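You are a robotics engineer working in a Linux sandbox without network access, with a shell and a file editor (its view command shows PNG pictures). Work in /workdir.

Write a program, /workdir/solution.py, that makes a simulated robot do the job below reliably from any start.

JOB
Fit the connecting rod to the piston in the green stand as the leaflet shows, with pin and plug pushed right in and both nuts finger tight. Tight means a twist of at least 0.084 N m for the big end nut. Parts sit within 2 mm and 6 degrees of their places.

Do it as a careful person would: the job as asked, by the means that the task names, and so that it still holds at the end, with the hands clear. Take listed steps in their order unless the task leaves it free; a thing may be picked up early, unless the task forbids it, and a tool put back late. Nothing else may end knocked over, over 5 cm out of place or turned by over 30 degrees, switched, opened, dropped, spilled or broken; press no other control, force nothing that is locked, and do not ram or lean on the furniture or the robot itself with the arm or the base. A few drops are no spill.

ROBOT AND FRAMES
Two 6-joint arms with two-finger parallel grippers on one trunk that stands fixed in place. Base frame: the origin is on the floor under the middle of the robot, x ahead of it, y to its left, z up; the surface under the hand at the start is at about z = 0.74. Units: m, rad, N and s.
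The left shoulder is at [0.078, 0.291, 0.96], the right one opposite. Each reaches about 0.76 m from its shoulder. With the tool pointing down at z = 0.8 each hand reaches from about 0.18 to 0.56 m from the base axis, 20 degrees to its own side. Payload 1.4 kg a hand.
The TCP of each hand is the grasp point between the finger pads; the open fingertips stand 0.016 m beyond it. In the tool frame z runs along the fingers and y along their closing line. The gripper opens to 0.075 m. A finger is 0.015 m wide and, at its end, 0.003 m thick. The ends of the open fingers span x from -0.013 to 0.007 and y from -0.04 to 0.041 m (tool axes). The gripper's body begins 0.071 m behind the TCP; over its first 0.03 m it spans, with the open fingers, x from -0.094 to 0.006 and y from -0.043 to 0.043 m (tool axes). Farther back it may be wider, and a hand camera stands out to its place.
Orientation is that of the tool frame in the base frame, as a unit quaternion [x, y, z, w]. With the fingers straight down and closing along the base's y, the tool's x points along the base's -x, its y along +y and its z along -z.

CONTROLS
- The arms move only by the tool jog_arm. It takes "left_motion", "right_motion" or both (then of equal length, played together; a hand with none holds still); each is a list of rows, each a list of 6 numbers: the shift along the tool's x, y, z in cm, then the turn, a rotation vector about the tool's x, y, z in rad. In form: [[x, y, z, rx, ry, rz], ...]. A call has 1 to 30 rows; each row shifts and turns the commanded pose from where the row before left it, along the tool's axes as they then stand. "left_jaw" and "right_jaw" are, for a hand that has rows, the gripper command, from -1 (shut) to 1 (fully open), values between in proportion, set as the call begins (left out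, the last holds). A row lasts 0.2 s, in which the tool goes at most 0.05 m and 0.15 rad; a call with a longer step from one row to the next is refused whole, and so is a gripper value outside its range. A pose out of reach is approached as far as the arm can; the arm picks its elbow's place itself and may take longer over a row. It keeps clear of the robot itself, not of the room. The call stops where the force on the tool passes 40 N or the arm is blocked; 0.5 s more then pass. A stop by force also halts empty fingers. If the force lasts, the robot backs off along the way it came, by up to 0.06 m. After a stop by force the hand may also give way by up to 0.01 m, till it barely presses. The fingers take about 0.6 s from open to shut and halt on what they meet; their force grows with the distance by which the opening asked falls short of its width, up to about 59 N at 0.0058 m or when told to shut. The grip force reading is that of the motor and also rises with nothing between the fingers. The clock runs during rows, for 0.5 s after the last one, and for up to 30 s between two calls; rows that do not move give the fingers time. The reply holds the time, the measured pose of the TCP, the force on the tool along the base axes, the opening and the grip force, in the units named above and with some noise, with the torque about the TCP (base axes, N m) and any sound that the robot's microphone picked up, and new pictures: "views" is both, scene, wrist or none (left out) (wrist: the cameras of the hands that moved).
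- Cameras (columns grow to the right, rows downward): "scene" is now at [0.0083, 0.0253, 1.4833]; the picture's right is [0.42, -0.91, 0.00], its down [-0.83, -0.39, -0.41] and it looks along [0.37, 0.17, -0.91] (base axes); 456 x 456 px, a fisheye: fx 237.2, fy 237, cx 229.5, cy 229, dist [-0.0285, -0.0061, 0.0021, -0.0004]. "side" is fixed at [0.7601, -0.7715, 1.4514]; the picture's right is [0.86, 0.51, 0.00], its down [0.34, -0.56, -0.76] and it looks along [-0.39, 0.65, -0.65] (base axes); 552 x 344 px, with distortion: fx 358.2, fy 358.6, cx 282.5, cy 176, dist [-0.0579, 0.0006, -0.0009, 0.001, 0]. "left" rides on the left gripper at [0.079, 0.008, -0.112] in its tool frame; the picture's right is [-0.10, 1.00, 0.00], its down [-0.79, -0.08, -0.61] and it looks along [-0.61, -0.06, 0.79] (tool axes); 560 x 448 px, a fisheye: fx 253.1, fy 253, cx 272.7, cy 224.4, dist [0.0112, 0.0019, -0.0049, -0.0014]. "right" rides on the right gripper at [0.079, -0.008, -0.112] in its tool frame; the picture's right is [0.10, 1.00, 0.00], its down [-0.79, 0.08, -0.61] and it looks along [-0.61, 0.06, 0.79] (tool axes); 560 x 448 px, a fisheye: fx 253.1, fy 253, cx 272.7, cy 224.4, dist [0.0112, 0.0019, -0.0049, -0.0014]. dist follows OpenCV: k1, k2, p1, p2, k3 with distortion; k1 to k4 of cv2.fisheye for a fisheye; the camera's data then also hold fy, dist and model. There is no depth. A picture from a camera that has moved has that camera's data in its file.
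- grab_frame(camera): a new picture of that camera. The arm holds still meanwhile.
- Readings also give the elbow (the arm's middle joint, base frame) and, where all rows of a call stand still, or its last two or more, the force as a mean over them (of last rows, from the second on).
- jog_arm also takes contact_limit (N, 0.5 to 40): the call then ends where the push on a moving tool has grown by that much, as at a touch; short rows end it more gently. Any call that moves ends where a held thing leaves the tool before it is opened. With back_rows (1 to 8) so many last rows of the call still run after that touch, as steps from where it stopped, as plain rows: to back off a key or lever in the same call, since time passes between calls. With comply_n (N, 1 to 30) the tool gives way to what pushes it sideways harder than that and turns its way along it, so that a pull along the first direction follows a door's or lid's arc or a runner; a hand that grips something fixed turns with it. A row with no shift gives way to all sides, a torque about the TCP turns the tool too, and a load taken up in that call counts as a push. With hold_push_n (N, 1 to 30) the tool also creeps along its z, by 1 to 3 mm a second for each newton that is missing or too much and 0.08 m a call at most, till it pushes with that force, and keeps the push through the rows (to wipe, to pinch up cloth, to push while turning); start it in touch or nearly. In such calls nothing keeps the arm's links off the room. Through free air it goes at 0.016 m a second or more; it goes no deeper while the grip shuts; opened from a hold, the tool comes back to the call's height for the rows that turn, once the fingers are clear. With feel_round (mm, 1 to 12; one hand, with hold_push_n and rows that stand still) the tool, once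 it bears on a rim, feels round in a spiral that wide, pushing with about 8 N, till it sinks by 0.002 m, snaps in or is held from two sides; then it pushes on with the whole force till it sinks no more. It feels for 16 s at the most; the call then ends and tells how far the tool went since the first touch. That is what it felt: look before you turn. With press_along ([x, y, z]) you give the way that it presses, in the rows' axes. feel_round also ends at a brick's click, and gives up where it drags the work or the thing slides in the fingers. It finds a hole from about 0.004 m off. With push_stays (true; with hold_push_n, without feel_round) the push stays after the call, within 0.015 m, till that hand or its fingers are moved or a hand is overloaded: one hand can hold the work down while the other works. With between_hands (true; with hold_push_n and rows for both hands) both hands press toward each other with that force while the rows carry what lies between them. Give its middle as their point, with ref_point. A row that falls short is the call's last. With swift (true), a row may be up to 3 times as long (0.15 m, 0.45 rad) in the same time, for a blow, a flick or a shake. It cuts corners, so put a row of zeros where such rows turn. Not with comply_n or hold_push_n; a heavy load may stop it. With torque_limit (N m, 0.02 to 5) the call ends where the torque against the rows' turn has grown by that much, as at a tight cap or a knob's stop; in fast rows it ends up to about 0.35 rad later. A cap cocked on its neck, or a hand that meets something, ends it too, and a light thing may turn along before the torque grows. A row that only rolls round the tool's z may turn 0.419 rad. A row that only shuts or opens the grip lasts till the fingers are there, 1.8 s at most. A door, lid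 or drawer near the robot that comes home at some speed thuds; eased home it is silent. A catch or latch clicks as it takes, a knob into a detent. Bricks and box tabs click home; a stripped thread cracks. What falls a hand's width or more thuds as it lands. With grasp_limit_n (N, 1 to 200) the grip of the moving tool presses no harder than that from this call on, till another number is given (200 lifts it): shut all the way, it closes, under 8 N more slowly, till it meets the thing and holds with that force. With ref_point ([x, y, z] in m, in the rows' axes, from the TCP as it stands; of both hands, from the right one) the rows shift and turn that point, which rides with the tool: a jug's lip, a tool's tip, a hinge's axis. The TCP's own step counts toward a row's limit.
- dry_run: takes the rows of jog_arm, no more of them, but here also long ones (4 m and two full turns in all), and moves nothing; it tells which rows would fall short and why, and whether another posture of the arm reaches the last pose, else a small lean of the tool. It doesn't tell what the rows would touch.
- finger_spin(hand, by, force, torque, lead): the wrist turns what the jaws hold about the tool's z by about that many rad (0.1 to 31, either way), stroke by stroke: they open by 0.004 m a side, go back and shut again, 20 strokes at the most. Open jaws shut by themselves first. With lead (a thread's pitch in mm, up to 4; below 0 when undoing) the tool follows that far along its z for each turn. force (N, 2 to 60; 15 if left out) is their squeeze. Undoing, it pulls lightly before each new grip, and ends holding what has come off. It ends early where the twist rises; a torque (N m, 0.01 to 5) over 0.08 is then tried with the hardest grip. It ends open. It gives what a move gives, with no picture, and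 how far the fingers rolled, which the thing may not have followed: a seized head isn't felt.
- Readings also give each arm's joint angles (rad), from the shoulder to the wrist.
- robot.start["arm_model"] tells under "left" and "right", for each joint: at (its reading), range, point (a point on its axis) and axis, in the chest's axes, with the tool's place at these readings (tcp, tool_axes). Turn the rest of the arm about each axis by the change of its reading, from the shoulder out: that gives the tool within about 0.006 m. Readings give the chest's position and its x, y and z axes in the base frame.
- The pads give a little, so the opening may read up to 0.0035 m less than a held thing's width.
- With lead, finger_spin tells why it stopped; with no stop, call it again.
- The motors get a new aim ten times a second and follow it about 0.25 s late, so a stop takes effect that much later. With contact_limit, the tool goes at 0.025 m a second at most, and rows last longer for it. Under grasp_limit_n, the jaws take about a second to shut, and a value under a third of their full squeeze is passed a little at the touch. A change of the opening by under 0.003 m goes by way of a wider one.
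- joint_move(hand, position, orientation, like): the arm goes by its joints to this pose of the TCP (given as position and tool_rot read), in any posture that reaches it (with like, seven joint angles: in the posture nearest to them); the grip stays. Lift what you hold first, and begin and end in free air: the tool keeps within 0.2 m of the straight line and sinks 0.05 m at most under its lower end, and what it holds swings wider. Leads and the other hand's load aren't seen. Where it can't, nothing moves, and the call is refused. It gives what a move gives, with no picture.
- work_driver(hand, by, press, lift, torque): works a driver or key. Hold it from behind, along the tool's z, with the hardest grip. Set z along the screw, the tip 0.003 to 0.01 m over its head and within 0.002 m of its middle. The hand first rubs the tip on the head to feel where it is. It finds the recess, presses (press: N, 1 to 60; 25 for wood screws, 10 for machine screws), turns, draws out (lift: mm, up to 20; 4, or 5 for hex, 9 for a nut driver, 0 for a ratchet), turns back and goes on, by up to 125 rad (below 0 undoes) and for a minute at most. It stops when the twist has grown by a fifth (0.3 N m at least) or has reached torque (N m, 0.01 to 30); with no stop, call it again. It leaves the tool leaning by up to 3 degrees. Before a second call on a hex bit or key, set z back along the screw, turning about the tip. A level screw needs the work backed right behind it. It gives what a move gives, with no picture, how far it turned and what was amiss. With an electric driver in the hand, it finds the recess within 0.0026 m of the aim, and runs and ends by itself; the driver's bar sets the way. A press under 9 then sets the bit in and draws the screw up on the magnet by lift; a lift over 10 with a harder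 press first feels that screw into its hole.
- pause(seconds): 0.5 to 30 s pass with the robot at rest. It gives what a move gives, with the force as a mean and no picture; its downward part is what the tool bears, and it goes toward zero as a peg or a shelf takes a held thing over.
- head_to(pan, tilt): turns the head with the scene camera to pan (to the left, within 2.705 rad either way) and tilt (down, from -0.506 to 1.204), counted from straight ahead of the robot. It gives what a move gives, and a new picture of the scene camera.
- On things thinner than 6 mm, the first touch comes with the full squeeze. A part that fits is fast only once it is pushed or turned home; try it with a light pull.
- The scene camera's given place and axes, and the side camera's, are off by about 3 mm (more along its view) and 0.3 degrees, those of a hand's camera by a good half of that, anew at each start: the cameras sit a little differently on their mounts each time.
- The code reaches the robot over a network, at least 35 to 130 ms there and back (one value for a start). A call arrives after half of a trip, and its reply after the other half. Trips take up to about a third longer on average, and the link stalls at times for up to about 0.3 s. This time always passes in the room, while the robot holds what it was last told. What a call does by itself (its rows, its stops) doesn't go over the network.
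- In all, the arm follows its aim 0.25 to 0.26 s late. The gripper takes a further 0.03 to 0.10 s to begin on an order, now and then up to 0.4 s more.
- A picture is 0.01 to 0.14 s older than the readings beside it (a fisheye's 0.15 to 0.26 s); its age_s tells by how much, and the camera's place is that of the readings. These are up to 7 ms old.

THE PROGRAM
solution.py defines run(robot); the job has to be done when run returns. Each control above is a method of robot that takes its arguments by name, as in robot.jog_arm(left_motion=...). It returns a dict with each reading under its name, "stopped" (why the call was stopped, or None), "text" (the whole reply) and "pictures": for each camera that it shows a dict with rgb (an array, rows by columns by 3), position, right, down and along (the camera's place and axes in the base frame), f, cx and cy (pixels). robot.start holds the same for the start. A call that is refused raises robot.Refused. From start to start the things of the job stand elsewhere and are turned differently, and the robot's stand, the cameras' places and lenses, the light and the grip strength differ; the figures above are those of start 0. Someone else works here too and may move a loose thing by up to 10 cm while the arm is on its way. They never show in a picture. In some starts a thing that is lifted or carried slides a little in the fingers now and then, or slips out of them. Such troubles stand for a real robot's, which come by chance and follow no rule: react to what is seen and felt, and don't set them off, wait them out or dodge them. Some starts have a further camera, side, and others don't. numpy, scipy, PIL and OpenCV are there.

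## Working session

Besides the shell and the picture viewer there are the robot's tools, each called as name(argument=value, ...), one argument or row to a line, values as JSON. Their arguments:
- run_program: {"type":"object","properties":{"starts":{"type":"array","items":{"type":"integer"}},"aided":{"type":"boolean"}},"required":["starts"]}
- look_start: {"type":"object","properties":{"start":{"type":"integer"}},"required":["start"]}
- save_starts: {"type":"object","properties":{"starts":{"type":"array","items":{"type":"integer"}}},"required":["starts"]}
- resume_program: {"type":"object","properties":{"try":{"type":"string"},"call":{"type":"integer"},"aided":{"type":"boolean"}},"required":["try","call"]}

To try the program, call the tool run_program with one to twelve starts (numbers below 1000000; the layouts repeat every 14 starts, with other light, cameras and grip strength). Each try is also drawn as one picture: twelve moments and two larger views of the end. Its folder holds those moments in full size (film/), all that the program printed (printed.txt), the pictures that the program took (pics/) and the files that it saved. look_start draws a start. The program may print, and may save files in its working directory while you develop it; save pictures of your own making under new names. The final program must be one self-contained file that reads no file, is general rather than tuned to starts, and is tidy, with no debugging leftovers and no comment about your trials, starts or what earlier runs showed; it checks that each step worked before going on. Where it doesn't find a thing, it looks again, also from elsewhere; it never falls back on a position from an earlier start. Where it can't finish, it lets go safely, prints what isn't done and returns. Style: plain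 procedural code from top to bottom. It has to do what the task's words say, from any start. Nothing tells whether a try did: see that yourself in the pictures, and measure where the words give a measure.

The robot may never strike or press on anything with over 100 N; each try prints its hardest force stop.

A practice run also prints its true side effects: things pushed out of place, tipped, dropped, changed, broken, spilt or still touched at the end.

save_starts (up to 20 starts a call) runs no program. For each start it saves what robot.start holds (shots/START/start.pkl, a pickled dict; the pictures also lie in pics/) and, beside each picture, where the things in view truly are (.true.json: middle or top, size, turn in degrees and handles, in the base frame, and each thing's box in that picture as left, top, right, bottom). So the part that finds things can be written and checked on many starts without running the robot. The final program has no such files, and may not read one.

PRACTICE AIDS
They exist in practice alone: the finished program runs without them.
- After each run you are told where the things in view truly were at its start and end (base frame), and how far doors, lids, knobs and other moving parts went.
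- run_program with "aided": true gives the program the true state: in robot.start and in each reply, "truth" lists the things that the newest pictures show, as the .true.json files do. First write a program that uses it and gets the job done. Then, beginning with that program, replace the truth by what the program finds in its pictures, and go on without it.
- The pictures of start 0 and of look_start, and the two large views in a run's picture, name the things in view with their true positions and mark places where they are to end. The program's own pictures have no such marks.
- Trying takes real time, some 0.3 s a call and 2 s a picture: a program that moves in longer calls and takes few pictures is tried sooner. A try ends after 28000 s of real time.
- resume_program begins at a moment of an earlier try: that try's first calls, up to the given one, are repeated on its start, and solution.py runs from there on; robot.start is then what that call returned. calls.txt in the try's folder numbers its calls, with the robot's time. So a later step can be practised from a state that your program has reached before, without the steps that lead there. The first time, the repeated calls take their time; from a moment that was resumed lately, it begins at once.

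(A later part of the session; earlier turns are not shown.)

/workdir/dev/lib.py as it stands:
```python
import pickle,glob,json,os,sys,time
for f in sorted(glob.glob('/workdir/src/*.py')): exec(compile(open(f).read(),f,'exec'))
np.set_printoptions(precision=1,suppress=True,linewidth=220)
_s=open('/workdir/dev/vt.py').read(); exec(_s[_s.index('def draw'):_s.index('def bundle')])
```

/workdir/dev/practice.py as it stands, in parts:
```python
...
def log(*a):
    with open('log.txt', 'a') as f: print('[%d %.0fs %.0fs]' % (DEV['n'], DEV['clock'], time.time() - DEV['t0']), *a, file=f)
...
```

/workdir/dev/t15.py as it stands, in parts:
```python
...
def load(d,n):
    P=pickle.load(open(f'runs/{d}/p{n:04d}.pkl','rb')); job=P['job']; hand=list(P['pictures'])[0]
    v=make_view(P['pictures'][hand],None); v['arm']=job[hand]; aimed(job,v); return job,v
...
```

View /workdir/v/a.png

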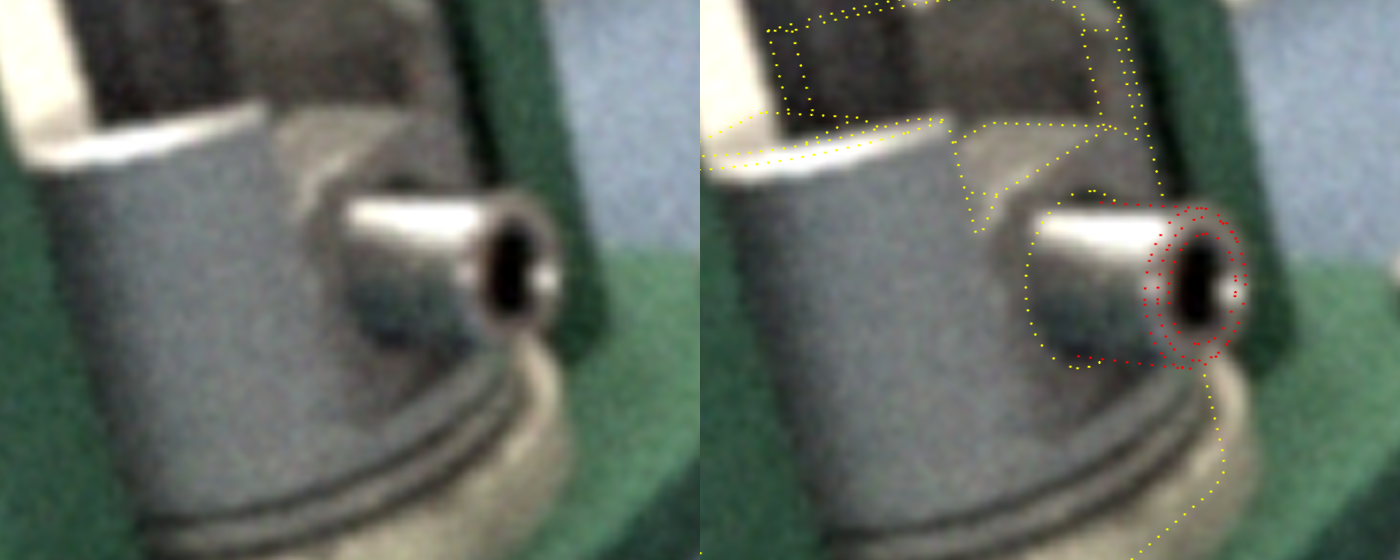

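```bash
cd /workdir; grep -c "SLIPPED\|left the tool" runs/0[2-3]*/log.txt | grep -v ":0"; grep -v "fit \[\|mount\|trim True\|  back" runs/030_start18/log.txt | cut -c1-190 | sed -n '/pindone/,$p' | head -90
```

```text
runs/022_start0/log.txt:1
runs/026_start0/log.txt:2
runs/026_start2/log.txt:4
runs/026_start4/log.txt:2
runs/026_start5/log.txt:6
runs/028_start3/log.txt:4
runs/028_start7/log.txt:1
runs/029_start10/log.txt:1
runs/029_start3/log.txt:4
runs/029_start8/log.txt:2
[175 326s 395s] CHECKPOINT pindone
[177 332s 402s] recognise block 1 0.49994072
[182 352s 421s] recognise block 1 0.88861656
[182 352s 421s] plan plug left 1.1 None 1.0943318845836945
[198 386s 449s]   shut 18.4 [0.1 0.3 1.3]
[205 396s 456s]   shut 14.399999999999999 [-1.3  1.1 -1.5]
[206 398s 458s] grasp plug left 14.399999999999999 [1.3 0.  1.5 0.  0.  0. ]
[207 398s 460s] CHECKPOINT plug
[210 403s 467s] slid? 0.6081681681725863 0.692321003019627 [  -2.2   -2.6   -1.1 -122.7  114.9  -39.3]
[212 406s 471s] near [-20.7  -2.    3.2] [-0.2 -0.4 -0. ] lag [ 1.8  0.7 -3.3  3.5 -0.  -2.7]
[223 417s 484s] enter 0 0 [-16.3   0.6   0.2]
[224 419s 486s]   work 0.5 0 [-2.5 -2.   3.4]
[225 421s 488s]   work 0.5 0 [-2.2 -2.4  3.6]
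[226 422s 490s]   work 1.5 0 [-1.8 -2.3  3.7]
[227 424s 493s]   work 2.5 0 [-1.5 -2.3  3.7]
[228 428s 498s]   work 2 1 [-1.4 -2.4  2.9]
[240 440s 515s] enter 2 0 [-15.5  -0.3   2.8]
[241 442s 517s]   work 0.5 0 [-1.8 -0.3  3.1]
[242 444s 519s]   work 0.5 0 [-1.7 -0.3  2.9]
[243 445s 522s]   work 1.5 0 [-1.5 -0.4  2.8]
[244 447s 524s]   work 2.5 0 [-1.3 -0.4  2.9]
[245 450s 531s]   work 2 1 [-1.1 -0.7  2.2]
[253 459s 543s] enter -2 0 [-15.6  -0.6  -1.2]
[254 461s 545s]   work 0.5 0 [-0.4  0.3  4.3]
[255 463s 547s]   work 0.5 0 [-0.   0.1  4. ]
[256 464s 549s]   work 1 0 [0.4 1.7 1.7]
[260 469s 557s] in_work plug True [-3.4 -0.2  0. ] [-0.  -0.   0.1] [([0.507, 0.225, 0.75], 66.0, 180)]
[260 469s 557s]   copper 0.032398343
[263 478s 568s] recognise plug 2 0.5691668
[265 483s 573s] recognise plug 1 0.4351724
[269 494s 584s] survey block 2 2 [468.2  65.  740.2]
[269 494s 585s] survey shell 1 1 [476.5 220.7 760. ]
[269 494s 585s] survey cap 1 1 [575.6 416.3 740. ]
[269 494s 585s] survey plug 0 0 [512.5 231.  750.1]
[269 494s 585s] survey nut 1 4 1 [726. 227. 740.]
[269 494s 585s] survey nut 2 3 1 [690.4  84.9 740. ]
[272 503s 595s] recognise plug 2 0.37310198
[276 514s 605s] survey block 2 2 [468.   64.3 740. ]
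[276 514s 605s] survey shell 2 1 [476.5 220.7 760. ]
[276 514s 605s] survey cap 1 1 [575.6 416.3 740. ]
[276 514s 605s] survey plug 0 0 [512.4 230.6 750.1]
[276 514s 606s] survey nut 1 4 1 [726. 227. 740.]
[276 514s 606s] survey nut 2 3 1 [690.4  84.9 740. ]
[279 524s 617s] recognise plug 2 0.6809368
[281 528s 623s] recognise plug 1 0.6588198
[281 528s 625s] plan plug right 3.9 [-0.4 -0.9  0.1  0.3] []
[290 559s 654s]   shut 14.0 [0.8 0.3 0.4]
[291 562s 658s] grasp plug right 14.0 [-0.8  0.  -0.4  0.   0.   0. ]
[301 588s 688s] recognise plug 2 0.74145514
[303 592s 695s] recognise plug 1 0.78891456
[303 592s 696s] plan plug left 1.3 [-0.3  0.9  0.3  0.4] 0.43492552161658515
[311 610s 713s]   shut 14.399999999999999 [-0.5 -0.3  0.5]
[312 614s 716s] grasp plug left 14.399999999999999 [ 0.5  0.  -0.5  0.   0.   0. ]
[320 633s 738s] recognise plug 2 0.75477904
[322 637s 745s] recognise plug 1 0.70863605
[322 637s 747s] plan plug left 2.1 [0.3 0.9 0.2 0.3] []
[330 653s 762s]   shut 14.399999999999999 [-0.1  0.6 -0.5]
[331 656s 765s] grasp plug left 14.399999999999999 [ 0.1  0.   0.5 -0.  -0.   0. ]
[339 672s 785s] recognise plug 1 0.71733797
[342 681s 796s] recognise plug 1 0.6801355
[342 681s 796s] plan plug left 0.5 None 0.5205733368219685
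[350 695s 810s]   shut 14.399999999999999 [-0.2 -0.  -0.3]
[351 698s 813s] grasp plug left 14.399999999999999 [0.2 0.  0.3 0.  0.  0. ]
[352 698s 815s] CHECKPOINT plug
[355 703s 822s] slid? 0.6120718040572154 0.7268050038371318 [  7.2   6.4  -0.8 107.6 -53.  -11.7]
[357 705s 826s] near [-19.7  -1.8   2.2] [-0.  -0.3 -0. ] lag [-1.2 -5.1  3.1 -0.7  2.5 -3. ]
[362 710s 834s] enter 0 0 [-15.9  -0.6  -0.5]
[363 712s 836s]   work 0.5 0 [-2.4  0.9  1.9]
[364 714s 838s]   work 0.5 0 [2.3 1.4 2.9]
[368 719s 845s] in_work plug True [-2.  -0.1  0.1] [-0.1  0.1  0.2] [([0.496, 0.218, 0.747], 138.0, 73)]
[368 719s 845s]   copper 0.059850097
[371 729s 856s] recognise plug 2 0.75211877
[373 733s 863s] recognise plug 1 0.78621066
[373 733s 864s] plan plug left 5.8 [ 0.7  0.7 -0.1  0.4] []
[383 752s 882s]   shut 0.0 [-0.8 -0.4 -0.9]
[387 761s 893s] recognise plug 2 0.37868595
[391 773s 905s] survey block 2 2 [468.6  64.  740.1]
[391 773s 905s] survey shell 1 1 [476.5 220.7 760. ]
[391 773s 906s] survey cap 1 1 [575.6 416.3 740. ]
[391 773s 906s] survey plug 0 0 [500.9 223.2 746.7]
[391 773s 906s] survey nut 1 3 1 [726. 227. 740.]
[391 773s 906s] survey nut 2 2 1 [690.4  84.9 740. ]
[394 781s 917s] recognise plug 2 0.35956785
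[398 792s 929s] survey block 2 2 [468.6  63.9 740.1]
[398 792s 929s] survey shell 1 1 [476.5 220.7 760. ]
[398 792s 929s] survey cap 1 1 [575.6 416.3 740. ]
[398 792s 930s] survey plug 0 0 [500.9 223.2 746.7]
[398 792s 930s] survey nut 1 3 1 [726. 227. 740.]
[398 792s 930s] survey nut 2 2 1 [690.4  84.9 740. ]
[401 804s 942s] recognise plug 2 0.6712922
```

```bash
cd /workdir; ls runs/030_start18/p02[0-6]*.pkl runs/030_start18/p03[5-6]*.pkl | xargs -n1 basename | tr '\n' ' '; grep "^\[\(16[1-9]\|17[0-5]\|20[5-9]\|21[0-2]\|230\|247\|35[1-7]\) " runs/030_start18/log.txt | cut -c1-150; python3 dev/pv.py 030_start18 207 210 212 230 355 357 names=plug,piston sight=stand,piston,held zoom=plug m=45 size=480x420 cols=3 >/dev/null
```

```text
p0207.pkl p0210.pkl p0212.pkl p0230.pkl p0247.pkl p0260.pkl p0263.pkl p0265.pkl p0268.pkl p0269.pkl p0352.pkl p0355.pkl p0357.pkl p0368.pkl [163 310s 382s]   fit ['stand'] 0.70 [ 0.1  0.8 -0.1  0.6 -0.2  1.5]
[163 310s 382s]   fit ['piston'] 0.61 [-0.4  0.   0.2  0.4  0.4  1.8]
[163 310s 382s]   fit ['piston'] 0.63 [-0.1  0.7  0.3  2.4  3.7  2.7]
[170 320s 388s]   trim True 5 [ 0.   1.  -0.7]
[171 320s 389s]   trim True 1 [-0.1  0.2 -0.2]
[172 322s 391s]   trim True 1 [-1.1  0.7 -0.7]
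[173 322s 392s]   trim True 1 [-1.  -0.7  0.2]
[174 324s 394s]   work 0.5 0 [1.8 1.4 1.8]
[175 326s 395s] CHECKPOINT pindone
[205 396s 456s]   shut 14.399999999999999 [-1.3  1.1 -1.5]
[206 398s 458s] grasp plug left 14.399999999999999 [1.3 0.  1.5 0.  0.  0. ]
[207 398s 460s]   fit ['plug'] 0.85 [ 0.1 -0.1  0.6  3.8 -2.7  3.3]
[207 398s 460s] CHECKPOINT plug
[210 403s 467s]   fit ['stand'] 0.75 [ 0.1  2.4  0.2  2.5 -0.4  4.3]
[210 403s 467s]   fit ['piston'] 0.80 [ 0.4  0.6 -0.3 -0.   0.2  1.7]
[210 403s 467s]   fit ['plug'] 0.61 [-0.8  0.9  0.1  0.1 -0.  -6. ]
[210 403s 467s] slid? 0.6081681681725863 0.692321003019627 [  -2.2   -2.6   -1.1 -122.7  114.9  -39.3]
[212 406s 471s]   fit ['stand'] 0.71 [ 0.  -2.   0.2 -0.9 -0.  -4.2]
[212 406s 471s]   fit ['piston'] 0.64 [ 0.4  0.3  0.  -0.1 -0.2  0.9]
[212 406s 471s]   fit ['plug'] 0.67 [ 0.2 -0.   0.3 -2.2  2.3  1.4]
[212 406s 471s] near [-20.7  -2.    3.2] [-0.2 -0.4 -0. ] lag [ 1.8  0.7 -3.3  3.5 -0.  -2.7]
[230 430s 503s]   fit ['stand'] 0.72 [ 0.   0.2  0.2  1.5 -0.  -0.2]
[230 430s 503s]   fit ['piston'] 0.69 [ 1.1  0.8 -0.3 -0.1 -0.3  0.7]
[230 430s 503s]   fit ['plug'] 0.68 [ 0.3 -0.2  0.4 -6.5  6.6  0.7]
[247 453s 536s]   fit ['stand'] 0.73 [ 0.  -0.1  0.2  0.6 -0.6 -0. ]
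[247 453s 536s]   fit ['piston'] 0.69 [ 1.   0.9 -0.4  0.1 -0.3  0.6]
[247 453s 536s]   fit ['plug'] 0.66 [-0.1  0.1 -0.1  2.3 -2.5 -0.1]
[351 698s 813s] grasp plug left 14.399999999999999 [0.2 0.  0.3 0.  0.  0. ]
[352 698s 815s]   fit ['plug'] 0.81 [ 0.1 -0.3  0.2 19.4 -5.   2.2]
[352 698s 815s] CHECKPOINT plug
[355 703s 821s]   fit ['stand'] 0.76 [ 0.1  1.   0.3  2.  -0.4  1.4]
[355 703s 821s]   fit ['piston'] 0.67 [ 0.1  0.4 -0.1 -0.1 -0.1  0.8]
[355 703s 821s]   fit ['plug'] 0.61 [-0.6  0.7  0.  -1.4  1.3 -4.7]
[355 703s 822s] slid? 0.6120718040572154 0.7268050038371318 [  7.2   6.4  -0.8 107.6 -53.  -11.7]
[357 705s 826s]   fit ['stand'] 0.73 [ 0.1  0.8 -0.1  1.5  0.3  1. ]
[357 705s 826s]   fit ['piston'] 0.60 [-0.4 -0.5  0.4  0.   0.2  0. ]
[357 705s 826s]   fit ['piston'] 0.60 [-0.7 -0.7 -3.5 -0.4  1.3 -0.3]
[357 705s 826s]   fit ['plug'] 0.73 [-0.   0.1 -0.1 -1.4  1.5 -0.8]
[357 705s 826s] near [-19.7  -1.8   2.2] [-0.  -0.3 -0. ] lag [-1.2 -5.1  3.1 -0.7  2.5 -3. ]
```

View /workdir/v/a.png

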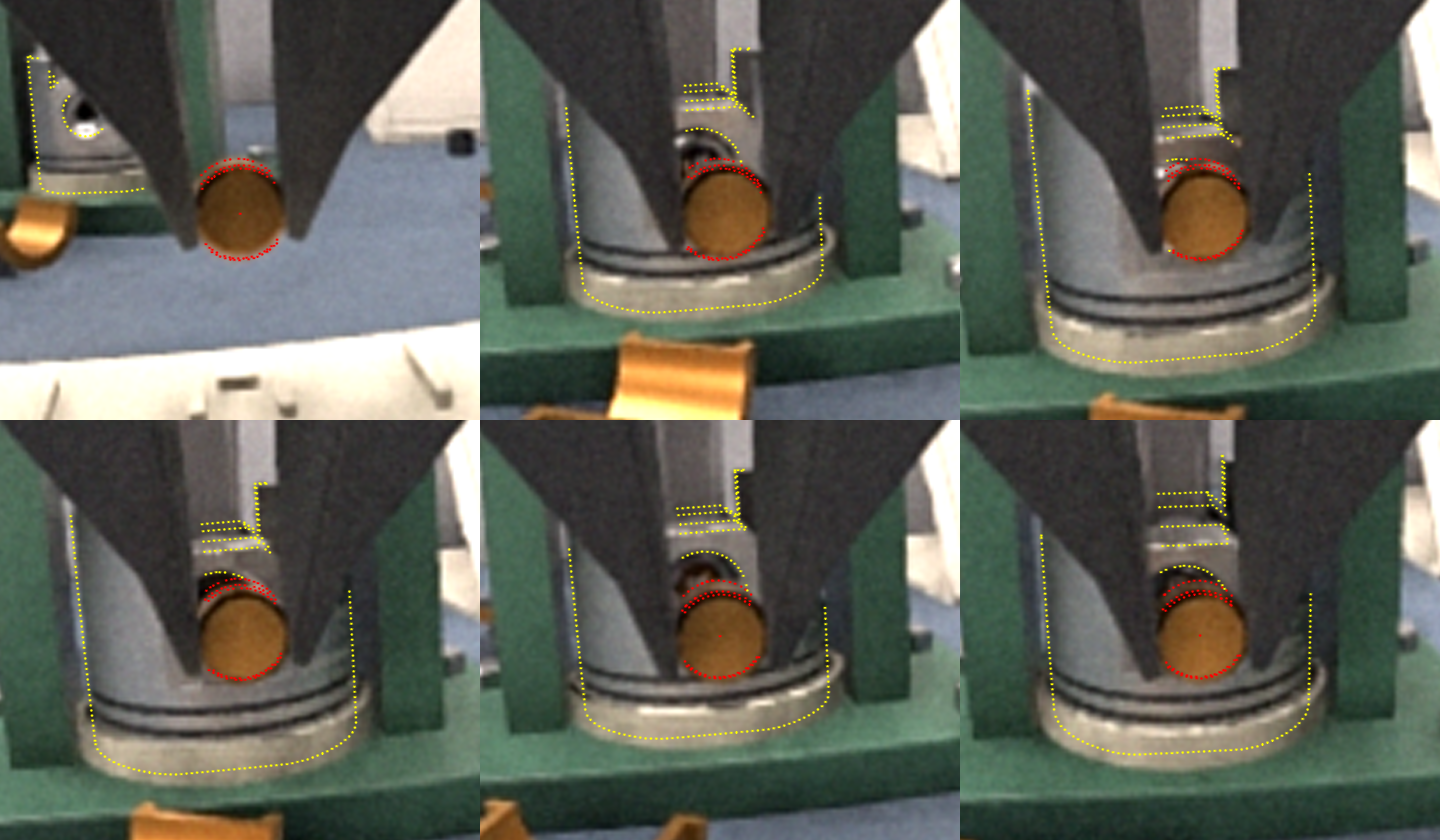

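```bash
cd /workdir; cat > /tmp/t.py <<'E'
import pickle,glob,re,sys,numpy as np
np.set_printoptions(precision=1,suppress=True)
for f in sorted(glob.glob('runs/0[23]*/log.txt')):
    L=open(f).read().split('\n'); d=f[:-8]
    for i,l in enumerate(L):
        if 'grasp plug' in l: print(d[5:],l[:80])
        if 'in_work plug' in l:
            n=int(l[1:].split()[0])
            last=[x for x in L[:i] if '  work' in x][-1]
            try: P=pickle.load(open(f'{d}/p{n:04d}.pkl','rb'))
            except Exception as e: print(e); continue
            T={t['name']:t for t in P['truth']}
            st=[t for k,t in T.items() if 'stand' in k]
            S=P['job']['at']['stand']
            c=np.array(st[0]['centre']) if st else S[:3,3]
            print('   ',n,last[-24:],[(k[:8],np.round((np.array(t['centre'])-[c[0],c[1],.74])@S[:3,:3]*1e3,1).tolist(),t['tilt']) for k,t in T.items() if 'gud' in k or 'plug' in k])
E
python3 /tmp/t.py
```

```text
021_start0 [203 370s 121s] grasp plug right 14.5 [2.4 0.  0.1 0.  0.  0. ]
022_start0 [209 369s 144s] grasp plug right 14.5 [ 1.1  0.  -0.1  0.   0.   0. ]
024_start0 [207 366s 130s] grasp plug right 14.5 [-0.7  0.  -0.1  0.   0.   0. ]
026_start0 [146 327s 348s] grasp plug right 14.5 [-0.4  0.   0.1  0.   0.   0. ]
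026_start2 [223 412s 455s] grasp plug right 14.3 [ 0.1  0.  -0.   0.   0.   0. ]
026_start4 [254 456s 564s] grasp plug left 14.6 [0.1 0.  0.1 0.  0.  0. ]
028_start1 [189 389s 525s] grasp plug right 14.399999999999999 [-0.6  0.  -0.3  0.   0.   0
    213 k 3 0.7 [-0.   0.2  0.5] [('gudgeon ', [-6.5, -0.2, 46.0], 90), ('pin plug', [-29.5, -0.3, 46.0], 92)]
    227 k 8 0.7 [-1.1 -1.6  1.8] [('gudgeon ', [-5.5, -0.2, 46.0], 90), ('pin plug', [-25.5, -0.3, 46.0], 90)]
028_start6 [190 383s 533s] grasp plug right 14.3 [ 0.3  0.  -0.3  0.   0.   0. ]
    208 k 3 0.7 [-0.2 -0.5  0.4] [('gudgeon ', [-7.6, 2.9, 46.0], 90), ('pin plug', [-31.6, 2.8, 46.0], 92)]
    220 k 8 0.7 [-0.2  0.2  3.4] [('gudgeon ', [-7.6, 2.9, 46.0], 90), ('pin plug', [-27.6, 2.8, 46.0], 89)]
    512 k 8 0.7 [-1.4  0.2  0.4] [('gudgeon ', [-7.6, 2.9, 46.0], 90), ('pin plug', [-27.6, 2.8, 46.0], 89)]
029_start1 [185 385s 473s] grasp plug right 14.399999999999999 [0.5 0.  2.6 0.  0.  0. ]
029_start1 [206 420s 512s] grasp plug right 14.399999999999999 [0.7 0.  0.1 0.  0.  0. ]
029_start1 [224 472s 563s] grasp plug right 13.4 [ 0.6  0.   0.6 -0.  -0.  -0. ]
029_start1 [256 548s 638s] grasp plug left 14.399999999999999 [1.6 0.  0.2 0.  0.  0. ]
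029_start10 [405 922s 1057s] grasp plug right 14.399999999999999 [-0.3  0.   0.4  0.   0.   
029_start3 [352 748s 916s] grasp plug right 14.5 [-0.3  0.   0.1  0.   0.   0. ]
029_start8 [71 160s 208s] grasp plug left 14.399999999999999 [0.1 0.  0.8 0.  0.  0. ]
029_start8 [101 230s 299s] grasp plug right 15.0 [ 0.1  0.  -0.8  0.   0.   0. ]
029_start8 [151 351s 429s] grasp plug left 14.6 [0.1 0.  0.  0.  0.  0. ]
030_start12 [279 505s 576s] grasp plug right 14.3 [0.6 0.  1.2 0.  0.  0. ]
    306 ork 1 0 [ 0.6 -0.1  0.4] [('gudgeon ', [0.1, 0.6, 46.0], 90), ('pin plug', [-194.8, 36.5, 7.0], 73)]
030_start12 [318 573s 666s] grasp plug left 14.6 [ 0.5  0.  -0.6  0.   0.   0. ]
030_start12 [344 627s 727s] grasp plug right 14.3 [0.3 0.  0.1 0.  0.  0. ]
    365 k 3 0.7 [-0.2  0.8  1.3] [('gudgeon ', [0.1, 0.6, 46.0], 90), ('pin plug', [-22.9, -0.3, 46.0], 88)]
    377 k 8 0.7 [-0.2  0.6  3.1] [('gudgeon ', [0.1, 0.6, 46.0], 90), ('pin plug', [-19.9, 0.7, 46.0], 90)]
    635 k 8 0.7 [-0.6 -0.4  2.1] [('gudgeon ', [0.1, 0.6, 46.0], 90), ('pin plug', [-19.9, 0.7, 46.0], 90)]
030_start17 [182 345s 400s] grasp plug right 14.399999999999999 [-1.1  0.   0.5  0.   0.   0
030_start17 [344 586s 752s] grasp plug right 14.399999999999999 [0.7 0.  0.3 0.  0.  0. ]
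030_start17 [368 631s 806s] grasp plug right 14.399999999999999 [0.9 0.  0.  0.  0.  0. ]
    387 k 3 0.7 [-1.1  0.6  1.1] [('gudgeon ', [0.3, 1.8, 46.0], 90), ('pin plug', [-249.4, -35.1, 8.0], 79)]
030_start17 [411 724s 924s] grasp plug left 14.8 [ 0.2  0.  -0.  -0.   0.  -0. ]
030_start17 [433 777s 991s] grasp plug right 14.399999999999999 [-0.7  0.  -0.   0.   0.   0
030_start17 [567 976s 1285s] grasp plug right 14.399999999999999 [-0.8  0.   0.4  0.   0.   
    590 k 3 0.7 [-0.2 -0.7  0.3] [('gudgeon ', [0.3, 1.8, 46.0], 90), ('pin plug', [-23.8, 1.9, 46.0], 88)]
    601 k 8 0.7 [-0.1  0.5  3.7] [('gudgeon ', [0.3, 1.8, 46.0], 90), ('pin plug', [-19.5, 1.8, 46.0], 90)]
    842 k 8 0.7 [-1.  -0.2  1.8] [('gudgeon ', [0.3, 1.8, 46.0], 90), ('pin plug', [-18.8, 2.6, 46.0], 90)]
030_start18 [206 398s 458s] grasp plug left 14.399999999999999 [1.3 0.  1.5 0.  0.  0. ]
    260   work 1 0 [0.4 1.7 1.7] [('gudgeon ', [-7.1, 0.7, 46.0], 90), ('pin plug', [-60.1, 1.6, 10.0], 180)]
030_start18 [291 562s 658s] grasp plug right 14.0 [-0.8  0.  -0.4  0.   0.   0. ]
030_start18 [312 614s 716s] grasp plug left 14.399999999999999 [ 0.5  0.  -0.5  0.   0.   0.
030_start18 [331 656s 765s] grasp plug left 14.399999999999999 [ 0.1  0.   0.5 -0.  -0.   0.
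030_start18 [351 698s 813s] grasp plug left 14.399999999999999 [0.2 0.  0.3 0.  0.  0. ]
    368 work 0.5 0 [2.3 1.4 2.9] [('gudgeon ', [-7.1, 0.7, 46.0], 90), ('pin plug', [-72.9, 4.5, 7.0], 73)]
```

```bash
cd /workdir; awk '$1>=211 && $1<=260' runs/030_start18/trace.txt | cut -c1-130
```

```text
211 j9 l tip -51.2 -3.8 48.6 | dq 40 25 -43 -15 -0 47 | e 2 1 -3 4 -0 -3 | g 14.4 28 | F -0 -0 0
213 j2 l tip -49.1 0.2 44.8 | dq 1 9 -0 2 -7 0 | e -0 19 -2 -1 -16 -0 | g 14.4 28 | F -2 1 -1
214 j2 l tip -47.7 0.3 42.7 | dq -0 9 -0 -10 -10 -1 | e 0 14 -2 -16 -15 1 | g 14.4 28 | F -1 1 0
215 j2 l tip -46.0 -0.6 46.6 | dq 2 -9 1 -2 -0 1 | e -1 -24 -3 2 0 -1 | g 14.4 28 | F 1 -1 -1
216 j2 l tip -48.3 -2.5 46.0 | dq -3 1 -1 -0 4 -0 | e 2 18 -2 1 14 0 | g 14.4 28 | F -1 -0 1
217 j2 l tip -47.2 -0.3 43.5 | dq 1 7 -0 -0 -5 -0 | e -1 16 -2 0 -18 0 | g 14.4 28 | F -2 2 0
218 j2 l tip -46.9 0.3 43.2 | dq 1 2 -1 2 -3 0 | e -0 -29 -1 -2 -16 -0 | g 14.4 28 | F -2 -0 -1
219 j2 l tip -47.3 -0.4 43.3 | dq 1 -1 -0 -0 5 0 | e -1 -31 -2 0 12 -0 | g 14.4 28 | F 1 -1 -1
220 j2 l tip -48.1 0.8 43.2 | dq 0 -1 -0 7 -0 0 | e -0 -32 -2 -6 -18 -0 | g 14.4 28 | F 1 1 -2
221 j2 l tip -47.8 -0.2 45.3 | dq 0 -5 -1 1 1 -0 | e -0 -31 -2 -21 -1 0 | g 14.4 28 | F 0 1 -2
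222 j2 l tip -45.9 -0.5 46.2 | dq -2 3 0 -9 -16 0 | e 1 21 -3 -25 -18 -0 | g 14.4 29 | F -1 2 0
223 j2 l tip -45.4 -0.3 44.7 | dq -1 5 -0 -3 -2 -1 | e 0 20 -2 -27 2 1 | g 14.4 28 | F -2 0 1
224 j6 l tip -38.4 -2.8 47.8 | dq 11 5 -18 -3 -1 12 | e 11 15 -10 -28 -4 13 | g 14.4 28 | F -3 1 0
225 j5 l tip -37.5 -2.7 48.0 | dq 2 0 -1 -2 1 10 | e 15 13 3 -43 -10 9 | g 14.4 28 | F -2 -1 1
226 j5 l tip -37.3 -2.7 48.0 | dq 2 0 -0 -2 -0 6 | e 20 8 3 -56 -34 12 | g 14.4 28 | F -3 -2 1
227 j5 l tip -36.9 -2.4 48.1 | dq 2 -1 2 -4 1 7 | e 25 6 -2 -64 -51 10 | g 14.4 28 | F -3 -3 1
228 j14 l tip -37.0 -2.6 47.2 | dq 1 1 3 -8 1 4 | e 21 4 1 -54 -45 9 | g 14.4 28 | F -2 -4 1
229 j9 l tip -52.2 -2.3 47.2 | dq -18 -19 11 46 27 -47 | e 1 -6 8 -13 3 2 | g 14.4 28 | F 1 0 -1
231 j2 l tip -49.7 -0.4 47.0 | dq 7 -0 0 -0 0 0 | e 7 -1 -3 0 -0 -0 | g 14.4 29 | F 0 -1 -1
232 j2 l tip -47.8 -2.1 47.5 | dq -3 4 -0 -14 -15 -2 | e 2 21 -2 -22 -16 2 | g 14.4 28 | F -0 1 -0
233 j2 l tip -46.7 -1.8 47.9 | dq -0 0 0 -2 -3 1 | e 0 24 -3 3 -18 -1 | g 14.4 28 | F -2 1 0
234 j2 l tip -48.2 1.6 45.9 | dq 3 1 -0 16 8 1 | e -1 -2 -2 5 10 -1 | g 14.4 28 | F -0 1 0
235 j2 l tip -46.2 -2.4 47.5 | dq 1 0 -0 -19 -3 -0 | e -0 -2 -2 -14 -17 0 | g 14.4 28 | F 1 -1 -0
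236 j2 l tip -47.3 -1.9 47.4 | dq -1 -1 0 5 0 0 | e 1 -1 -3 14 -0 -0 | g 14.4 28 | F -0 -0 -0
237 j2 l tip -49.4 2.4 45.7 | dq -2 1 -0 21 -1 -2 | e 1 -2 -2 -2 13 2 | g 14.4 28 | F -1 1 -0
238 j2 l tip -48.5 -0.6 46.7 | dq -2 -0 -0 -13 1 0 | e 1 -1 -2 -22 -1 -0 | g 14.4 28 | F 0 0 -0
239 j2 l tip -46.0 0.4 42.1 | dq -1 17 0 -16 -16 -0 | e 1 14 -3 -20 -17 0 | g 14.4 28 | F -1 1 0
240 j2 l tip -44.4 -0.8 47.0 | dq -0 -11 0 -1 -4 0 | e 0 -30 -3 1 -16 -0 | g 14.4 28 | F 1 -0 -1
241 j6 l tip -37.6 -0.9 49.1 | dq 13 4 -15 0 -1 16 | e 10 13 -7 -33 -3 10 | g 14.4 28 | F -3 1 0
242 j5 l tip -37.3 -0.8 49.0 | dq 1 1 -1 -0 1 4 | e 12 17 -8 -34 -11 10 | g 14.4 28 | F -3 -1 1
243 j5 l tip -37.2 -0.9 48.9 | dq 1 0 0 -2 -0 0 | e 19 14 -13 -44 -34 13 | g 14.4 28 | F -3 -1 1
244 j5 l tip -36.9 -0.8 48.9 | dq 1 1 -1 -0 -0 8 | e 24 10 -15 -56 -50 5 | g 14.4 29 | F -4 -2 2
245 j14 l tip -36.8 -0.9 48.2 | dq 1 2 -0 -3 0 3 | e 20 8 -12 -48 -43 7 | g 14.4 28 | F -5 -2 1
246 j9 l tip -52.3 -2.8 47.8 | dq -21 -24 28 10 29 -27 | e 0 -2 4 -8 -2 -1 | g 14.4 28 | F -0 0 -0
248 j2 l tip -50.1 0.8 40.3 | dq 1 22 -1 -9 -17 -2 | e -1 16 -2 -25 -20 2 | g 14.4 28 | F -2 0 1
249 j2 l tip -48.3 -1.3 41.6 | dq 0 0 1 -14 -7 0 | e -0 -34 -3 -13 -16 -0 | g 14.4 28 | F 2 0 -1
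250 j2 l tip -46.7 -0.6 43.1 | dq -0 -1 -0 -1 -11 2 | e 0 -1 -2 1 -13 -2 | g 14.4 28 | F 1 -0 0
251 j2 l tip -47.4 -1.2 42.5 | dq 1 -0 -0 -0 8 -0 | e -0 -1 -2 11 11 0 | g 14.4 28 | F 0 -0 0
252 j2 l tip -44.4 -3.2 42.9 | dq 0 5 -1 -18 -13 -0 | e -0 18 -2 -11 -20 0 | g 14.4 29 | F -0 0 1
253 j2 l tip -44.4 -1.2 42.6 | dq 0 1 0 6 -6 0 | e -0 -2 -3 16 -15 -0 | g 14.4 28 | F -1 -0 -0
254 j6 l tip -36.2 -0.4 46.0 | dq 17 -0 -11 -3 -0 16 | e 7 14 -8 -26 -3 11 | g 14.4 28 | F -2 1 0
255 j5 l tip -35.5 -0.4 45.7 | dq 1 1 -0 -2 -1 0 | e 7 19 -7 -27 -12 7 | g 14.4 28 | F -2 0 0
256 j5 l tip -32.9 1.1 45.9 | dq 7 0 0 -3 0 7 | e 12 12 -17 -29 -22 10 | g 14.4 28 | F -2 -0 -1
257 j2 l tip -31.9 1.5 45.6 | dq 3 1 -1 -1 1 1 | e -1 -2 -2 1 -1 -1 | g 14.4 28 | F 0 0 -1
258 j6 l tip -32.5 1.1 45.7 | dq 0 -0 0 0 -0 -0 | e -0 -1 -3 -0 0 0 | g 28.4 0 | F 0 -0 -0
259 j6 l tip -43.8 -1.1 51.0 | dq -28 -23 16 21 -12 -42 | e -3 3 1 1 -1 -1 | g 28.4 0 | F -1 1 0
```

```bash
cd /workdir; for s in 12 17; do echo == $s; sed -n '/pindone/,/plugdone/p' runs/030_start$s/log.txt | grep -v "fit \['\(stand\|piston\|block\)\|mount\|trim True\|  back\|survey\|recognise\|CHECK" | cut -d' ' -f1,4- | cut -c1-100 | awk '{printf "%s%s", $0, (/  work/ ? " ;" : "\n")}' | sed 's/\[[0-9]*   work//g' | head -100; done
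```

```text
== 12
[263   fit ['plug'] 0.68 [ 0.8  0.  -1.2  0.   0.6  2. ]
[263 plan plug right 0.4 None 0.3728995860792094
[265   fit ['plug'] 0.81 [ 0.1 -1.7 -2.1 -1.3  3.3  4.1]
[268   fit ['plug'] 0.62 [ 0.3  0.5 -0.1  0.3 -0.2 -0.9]
[272   shut 18.3 [ 0.2 -0.2  0.2]
[278   shut 14.3 [-0.6  0.1 -1.2]
[279 grasp plug right 14.3 [0.6 0.  1.2 0.  0.  0. ]
[280   fit ['plug'] 0.77 [-0.   0.   0.5  4.5 13.  -4. ]
[283   fit ['plug'] 0.76 [ 0.3 -0.1  0.3 -0.6 18.8 -0.1]
[285   fit ['plug'] 0.64 [-0.   0.1 -0.   0.   0.1 -1.2]
[285 near [-19.5   1.8   2.1] [ 0.2 -0.3 -0.1] lag [-0.4 -5.6  3.3 -0.6  0.1  1.1]
[297 enter 0 0 [-15.4   0.8   0.4]
 0.5 0 [-2.  -0.5  2.3] ; 0.5 0 [-0.4  0.5  1.1] ; 0.5 0 [-0.4  0.5  1.2] ; 1.5 0 [-0.3  0.5  1.2] ; 1 0 [ 0.6 -0.1  0.4] ;[306   fit ['plug'] 0.57 [-0.4 -0.1 -0.  -0.1 -1.1  2.3]
[306   fit ['plug'] 0.83 [ 0.7 -0.   1.4  0.   1.  -0.4]
[306 in_work plug True [0.3 0.2 0.3] [-0.   0.4 -0.1] [([0.376, 0.035, 0.747], -129.0, 73)]
[306   copper 0.06085646
[308   fit ['plug'] 0.58 [ -0.3  -0.9   0.9  -0.   -0.  -29. ]
[308   fit ['plug'] 0.57 [  -0.3   -0.8    0.9   -0.    -0.  -130. ]
[308   fit ['plug'] 0.58 [  -0.4   -1.     1.1   -0.    -0.  -237.5]
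[308   fit ['plug'] 0.37 [0.1 3.4 0.  0.  0.  8.1]
[308   fit ['plug'] 0.35 [ 0.1  3.5 -0.4  0.   0.  74.1]
[308   fit ['plug'] 0.36 [ 0.1  3.8 -1.3  0.  -0.  68.6]
[308   fit ['plug'] 0.60 [  0.1   0.2  -0.2 -10.7 -38.1 -26. ]
[308   fit ['plug'] 0.59 [  0.1   0.7  -1.3 -18.5 -64.9 -20.5]
[311   fit ['plug'] 0.42 [ 2.6 -0.8  0.4  0.  -0.   8.4]
[311   fit ['plug'] 0.42 [  2.2  -0.6   0.8  -0.    0.  -35.8]
[311   fit ['plug'] 0.42 [ 2.7 -0.8  0.1  0.  -0.  29.6]
[311   fit ['plug'] 0.66 [ -0.3   0.1  -1.3 -13.5 -50.8   3.2]
[311 plan plug left 1.4 [-0.1  1.  -0.   0.3] []
[314   fit ['plug'] 0.67 [ 2.2 -0.3  0.1  2.4  8.1 -1.1]
[317   shut 14.6 [-0.5 -0.7  0.6]
[318 grasp plug left 14.6 [ 0.5  0.  -0.6  0.   0.   0. ]
[326   fit ['plug'] 0.44 [ -0.2  -3.3  -1.4   0.    0.  -81.4]
[326   fit ['plug'] 0.42 [  -0.2   -3.3   -1.3    0.     0.  -127. ]
[326   fit ['plug'] 0.41 [-0.2 -3.4 -1.   0.   0.   0.2]
[326   fit ['plug'] 0.72 [ -0.2   0.4  -1.  -54.5  -7.3 -22.8]
[328   fit ['plug'] 0.41 [  0.   -3.1  -0.1   0.   -0.  -13.3]
[328   fit ['plug'] 0.42 [ 0.  -3.2  0.2  0.   0.  14. ]
[328   fit ['plug'] 0.41 [-0.  -3.1  0.3  0.   0.  -6.4]
[328   fit ['plug'] 0.72 [  0.2   0.4  -3.3 -88.   -9.7 -13.3]
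[328 plan plug right 0.3 None 0.28118381497583134
[332   fit ['plug'] 0.62 [-2.4  0.8 -1.4 -5.1  2.2  4.2]
[335   fit ['plug'] 0.63 [0.  0.2 0.1 9.6 1.4 0.4]
[343   shut 14.3 [-0.3  0.9 -0.1]
[344 grasp plug right 14.3 [0.3 0.  0.1 0.  0.  0. ]
[345   fit ['plug'] 0.87 [ 0.  -0.1  0.  12.7  1.7 -0.1]
[348   fit ['plug'] 0.64 [ -0.3   0.6  -0.1   0.9 -13.5  -3. ]
[348 slid? 0.6445331733622679 0.6778631767955504 [ -5.1  -0.3   1.6   6.2 -94.7 -13.4]
[350   fit ['plug'] 0.72 [ 0.1 -0.4  0.2 -0.   1.7  4. ]
[350 near [-21.1  -2.   -0.3] [0.1 0.4 0.3] lag [ 2.6 -3.8 -5.4 -2.4  7.9  3.7]
[356 enter 0 0 [-16.5   0.3   0.1]
 0.5 0 [-2.3  0.9  0.9] ; 0.5 0 [0.3 1.4 0.9] ; 1 0 [-0.5  1.1  0.7] ; 1 0 [-0.5  1.   0.6] ; 3 0.7 [-0.2  0.8  1.3] ;[365   fit ['plug'] 0.73 [ 2.   0.2  0.2 -0.3  2.9 -2.6]
[365 in_work plug True [-2.8  0.2  0.1] [-0.   0.2 -0.1] [([0.548, -0.001, 0.786], 87.0, 88)]
[365   copper 1.0154003
 1 0 [-1.2  1.4  1.6] ; 4.0 0 [-1.2  0.9  1.8] ; 8 0.7 [-0.2  0.6  3.1] ;[375 poked -1.7719062705863682
[377   fit ['plug'] 0.78 [ 0.7 -0.  -0.1  0.2 -2.4 -0. ]
[377 in_work plug True [ 0.7 -0.1 -0.1] [ 0.  -0.1  0. ] [([0.551, 0.0, 0.786], 90.0, 90)]
[377   copper 0.76042545
== 17
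[170   fit ['plug'] 0.73 [ 1.6 -0.5 -1.   0.1 -0.2 -4.1]
[170 plan plug right 0.5 None 0.5264340644842727
[172   fit ['plug'] 0.80 [ 0.6 -1.1 -1.7  1.5  1.1  1. ]
[175   fit ['plug'] 0.82 [ 0.1  0.5  0.4 -0.  -0.7 -0.3]
[181   shut 14.399999999999999 [ 1.1 -2.6 -0.5]
[182 grasp plug right 14.399999999999999 [-1.1  0.   0.5  0.   0.   0. ]
[183   fit ['plug'] 0.83 [ 0.2 -0.2  1.3 43.3 22.7 -2.9]
[186   fit ['plug'] 0.83 [ 0.   0.   0.3  0.1  0.4 -0.1]
[188   fit ['plug'] 0.46 [ 0.   0.1 -0.2 -1.3 -1.4 -1. ]
[188 slid? 0.45792013959078187 0.6652984185758103 [ -3.9   3.7  -2.6 245.9 237.9 -10.5]
[188 near [-26.8   2.   -1.4] [14.6 13.3 -0.7] lag [ 0.7 -2.  -2.9  1.3  6.  -2.6]
[198   trim False 9 [-1.3  0.3 -0.7]
[198 enter 0 0 [-19.6  -0.6  -0.7]
 0.5 0 [-8.8 -1.7 -1.9] ; 0.5 0 [-7.7 -1.3 -2.1] ; 1.5 0 [-7.6 -1.1 -1.4] ; 2.5 0 [-7.6 -1.2 -1.5] ; 2 1 [-7.6 -1.5 -1.6] ;[205   fit ['plug'] 0.69 [-0.2 -0.   0.4 10.4 10.4  0.6]
[221   trim False 9 [-1.4  0.1 -2.2]
[221 enter 2 0 [-17.   -0.8  -0.2]
 0.5 0 [-5.5 -2.1 -3.4] ; 0.5 0 [-4.2 -1.1 -6.5] ; 1.5 0 [-3.7 -0.7 -6.5] ; 2.5 0 [-3.7 -0.7 -6.3] ; 2 1 [-3.8 -0.9 -6.4] ;[228   fit ['plug'] 0.68 [-0.3 -0.3  0.1  1.2  1.2  1. ]
[242   trim False 9 [0.6 1.2 1.3]
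[242 enter -2 0 [-18.8   1.3  -0.8]
 0.5 0 [-6.4  0.1  0.1] ; 0.5 0 [-4.2  0.5 -1.6] ; 0.5 0 [-4.4  1.  -2.3] ; 1.5 0 [-4.5  0.4 -2.4] ; 2.5 0 [-4.3 -0.1 -2.3] ; 2 1 [-4.3 -0.4 -2.2] ;[250   fit ['plug'] 0.69 [ 0.1  0.   0.   3.6  3.8 -0.4]
[259   trim False 9 [2.  1.9 2. ]
[259 enter 0 2 [-20.3   4.9   2. ]
 0.5 0 [-12.8   3.    0.8] ; 1.5 0 [-10.6   1.1  -1. ] ; 1.5 0 [-4.7 -3.1 -1.5] ; 1.5 0 [-3.9 -2.9 -3.2] ; 2.5 0 [-3.7 -2.9 -3.7] ; 2 1 [-3.7 -3.3 -4.1] ;[267   fit ['plug'] 0.71 [-0.  -0.   0.  -1.1 -1.  -0.2]
[276   trim False 9 [3.1 5.1 4. ]
[276 enter 0 -2 [-21.8   3.9   4. ]
 0.5 0 [-12.7   7.3   3.2] ; 0.5 0 [-13.    9.8   2.5] ; 1.5 0 [-12.6  10.7   2.8] ; 2.5 0 [-12.4  11.8   3.1] ; 2 1 [-12.5  12.5   4.6] ;[283   fit ['plug'] 0.72 [-0.   0.   0.1 -5.4 -5.6 -0.2]
[292   trim False 9 [1.5 1.8 0.9]
[292 enter 3.5 0 [-20.6   2.5   4.3]
 0.5 0 [-11.3   1.6  -1.3] ; 0.5 0 [-6.6 -1.3 -4. ] ; 0.5 0 [-4.4 -0.3 -5.6] ; 0.5 0 [-4.1 -0.7 -7.7] ; 1.5 0 [-4.3 -0.3 -7.6] ; 2.5 0 [-4.1 -0.7 -7.4] ; 2 1 [-3.5 -2.1 -7.4] ;[301   fit ['plug'] 0.72 [ 0.1  0.1 -0.1 -4.4 -4.6 -0.3]
[310   trim False 9 [2.3 4.3 4.6]
[310 enter -3.5 0 [-21.8   4.7   1.1]
 0.5 0 [-11.9   5.    3.8] ; 0.5 0 [-12.2   5.8   2.7] ; 1.5 0 [-10.6   5.2   2.2] ; 1.5 0 [-10.7   5.7   1.6] ; 2.5 0 [-3.8  0.1  0.9] ; 2.5 0 [-3.8  0.3  0.6] ; 2 1 [-4.   0.8  0.3] ;[319   fit ['plug'] 0.70 [-0.2 -0.2 -0.  -0.3 -0.3  0.9]
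[323 NOTE jog_arm stopped in row 7 (right hand): the force on the tool passed its limit at 44 N (the
[330   fit ['plug'] 0.33 [-0.4 -0.2 -0.5 -0.1  0.1 -0.4]
[330   fit ['plug'] 0.32 [-0.3 -0.5 -0.8 -0.1  0.1 -0. ]
[332   fit ['plug'] 0.40 [-4.1 18.3  0.6 -0.6 -0.6 -0.4]
[332   fit ['plug'] 0.42 [-0.1 20.4  1.9  2.1 -1.  -3.7]
[334   fit ['plug'] 0.55 [  2.5   1.8   0.4  -0.    0.  -59.1]
[334   fit ['plug'] 0.54 [ 2.   2.7  0.  -0.   0.  23.5]
[334   fit ['plug'] 0.54 [ -3.5   2.   -1.1   0.   -0.  162.5]
[334   fit ['plug'] 0.77 [ -0.5  -0.2   0.2   7.9 -54.8   3.1]
[336   fit ['plug'] 0.46 [   0.9   -1.2    0.7    0.     0.  -273.2]
[336   fit ['plug'] 0.48 [  2.3  -0.2   0.9   0.    0.  -52.7]
[336   fit ['plug'] 0.48 [   2.3   -0.2    1.2    0.     0.  -150.2]
[336   fit ['plug'] 0.69 [  0.1  -0.2   1.4  16.9 -50.7  -1.1]
[336 plan plug right 1.3 [-0.5 -0.8 -0.4  0.3] 0.5000548867671283
[339   fit ['plug'] 0.32 [  0.3  -0.4  -0.8  -3.  -16.3  -0. ]
[339   fit ['plug'] 0.39 [-3.4  1.3 -0.7 -2.9 -4.4  0.7]
[343   shut 14.399999999999999 [-0.7 -0.4 -0.3]
[344 grasp plug right 14.399999999999999 [0.7 0.  0.3 0.  0.  0. ]
[352   fit ['plug'] 0.50 [-1.5 -1.7 -0.8  0.  -0.  87.1]
[352   fit ['plug'] 0.49 [-1.6 -1.8 -1.   0.  -0.  81.4]
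[352   fit ['plug'] 0.50 [ -1.5  -1.7  -0.9   0.   -0.  117.7]
[352   fit ['plug'] 0.71 [  0.3   1.   -1.  -38.5  34.1   9.8]
[354   fit ['plug'] 0.26 [ 4.4  6.6 -0.4 -0.   0.  27.5]
[354   fit ['plug'] 0.40 [ -1.9  -1.6   0.4   0.   -0.  -45.4]
[354   fit ['plug'] 0.42 [ -2.   -1.6   0.4   0.   -0.  -92.5]
[354   fit ['plug'] 0.66 [  0.2   0.2  -1.5 -13.7  12.8   0. ]
[354 plan plug right 0.8 None 0.7755991370271268
[356   fit ['plug'] 0.74 [  0.5   0.8  -2.6 -21.   19.   -0.8]
[359   fit ['plug'] 0.76 [ 1.   1.4 -0.8 -2.1  2.1 -2.5]
[367   shut 14.399999999999999 [-0.9 -0.8 -0. ]
[368 grasp plug right 14.399999999999999 [0.9 0.  0.  0.  0.  0. ]
[369   fit ['plug'] 0.85 [-0.  -0.   0.4  8.6 -7.  -0. ]
[372   fit ['plug'] 0.63 [ 0.   0.3 -0.1 -1.3 -1.2 -1.2]
[372 slid? 0.6279969803158547 0.6798584406301903 [  1.1   0.2  -1.9 151.4 105.5  34.3]
[374   fit ['plug'] 0.69 [-0.  -0.   0.1 -0.2 -0.2  0.6]
[374 near [-21.9   0.5  -1.9] [0.2 0.2 0.3] lag [ 1.7 -9.3 -4.   2.2  4.3  3.1]
[379 enter 0 0 [-16.4  -0.1  -0.8]
 0.5 0 [-3.5 -1.   1.6] ; 0.5 0 [0.5 0.7 1.1] ; 1 0 [-1.8  0.7  0.8] ; 3 0.7 [-1.1  0.6  1.1] ;[387   fit ['plug'] 0.67 [ 1.9 -1.8  0.1  1.6  1.7 -0.1]
[387 in_work plug True [-3.1  0.   0.1] [0.1 0.1 0. ] [([0.342, -0.183, 0.748], -55.0, 79)]
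[387   copper 0.0024695396
[397   fit ['plug'] 0.37 [  1.4   0.   -0.1  -0.    0.  -11.8]
[397   fit ['plug'] 0.36 [ 1.3 -0.1  0.3 -0.   0.  30.5]
[397   fit ['plug'] 0.36 [ 1.5  0.1 -0.1 -0.   0.  -1.6]
[397   fit ['plug'] 0.63 [-0.1  0.2 -0.6  5.5 -7.8  0.7]
[399   fit ['plug'] 0.38 [ 1.  -0.5 -0.1 -0.  -0.  18.3]
[399   fit ['plug'] 0.41 [ 1.  -0.4 -0.1 -0.   0.   9.3]
[399   fit ['plug'] 0.38 [ 1.  -0.4  0.1 -0.   0.   8.9]
[399   fit ['plug'] 0.64 [ -0.1   0.1  -0.5   5.   -5.6 -15.3]
[399 plan plug left 2.1 [-0.7  0.6  0.3  0.4] []
[405   fit ['plug'] 0.80 [ -3.2  -3.   -0.9  21.6 -29.2   0.7]
[410   shut 14.8 [-0.2  2.9  0. ]
[411 grasp plug left 14.8 [ 0.2  0.  -0.  -0.   0.  -0. ]
[421   fit ['plug'] 0.45 [ -2.3   2.1  -1.3   0.    0.  -41.8]
[421   fit ['plug'] 0.48 [-2.1  1.7 -1.6  0.   0.  28.3]
[421   fit ['plug'] 0.47 [-2.2  1.9 -1.6  0.   0.  37.3]
[421   fit ['plug'] 0.73 [  0.1  -0.1  -1.4 -22.8 -21.3  -5.2]
[423   fit ['plug'] 0.32 [-1.5  2.1 -0.2 -0.   0.  -0.3]
[423   fit ['plug'] 0.39 [-1.3  2.1 -0.7  0.   0.  -1.1]
[423   fit ['plug'] 0.38 [-1.5  2.3 -0.6  0.  -0.  -8. ]
[423   fit ['plug'] 0.77 [  0.    0.1  -2.2 -30.2 -28.2  -9.3]
[423 plan plug right 0.6 None 0.5851715425638437
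[425   fit ['plug'] 0.64 [ 1.3  0.2 -0.2 -3.2 -5.8  4.3]
[428   fit ['plug'] 0.61 [ 0.2 -0.5 -1.  -4.3 -3.8 -0.8]
[428   fit ['plug'] 0.69 [ 2.3 -2.1 -3.2  0.5  1.1 -0.6]
[432   shut 14.399999999999999 [0.7 0.4 0. ]
[433 grasp plug right 14.399999999999999 [-0.7  0.  -0.   0.   0.   0. ]
[434   fit ['plug'] 0.76 [ -0.   -0.    0.2 -16.  -13.8  -1. ]
[437   fit ['plug'] 0.53 [ -0.2   0.4  -1.  -11.  -11.1  -0.9]
```

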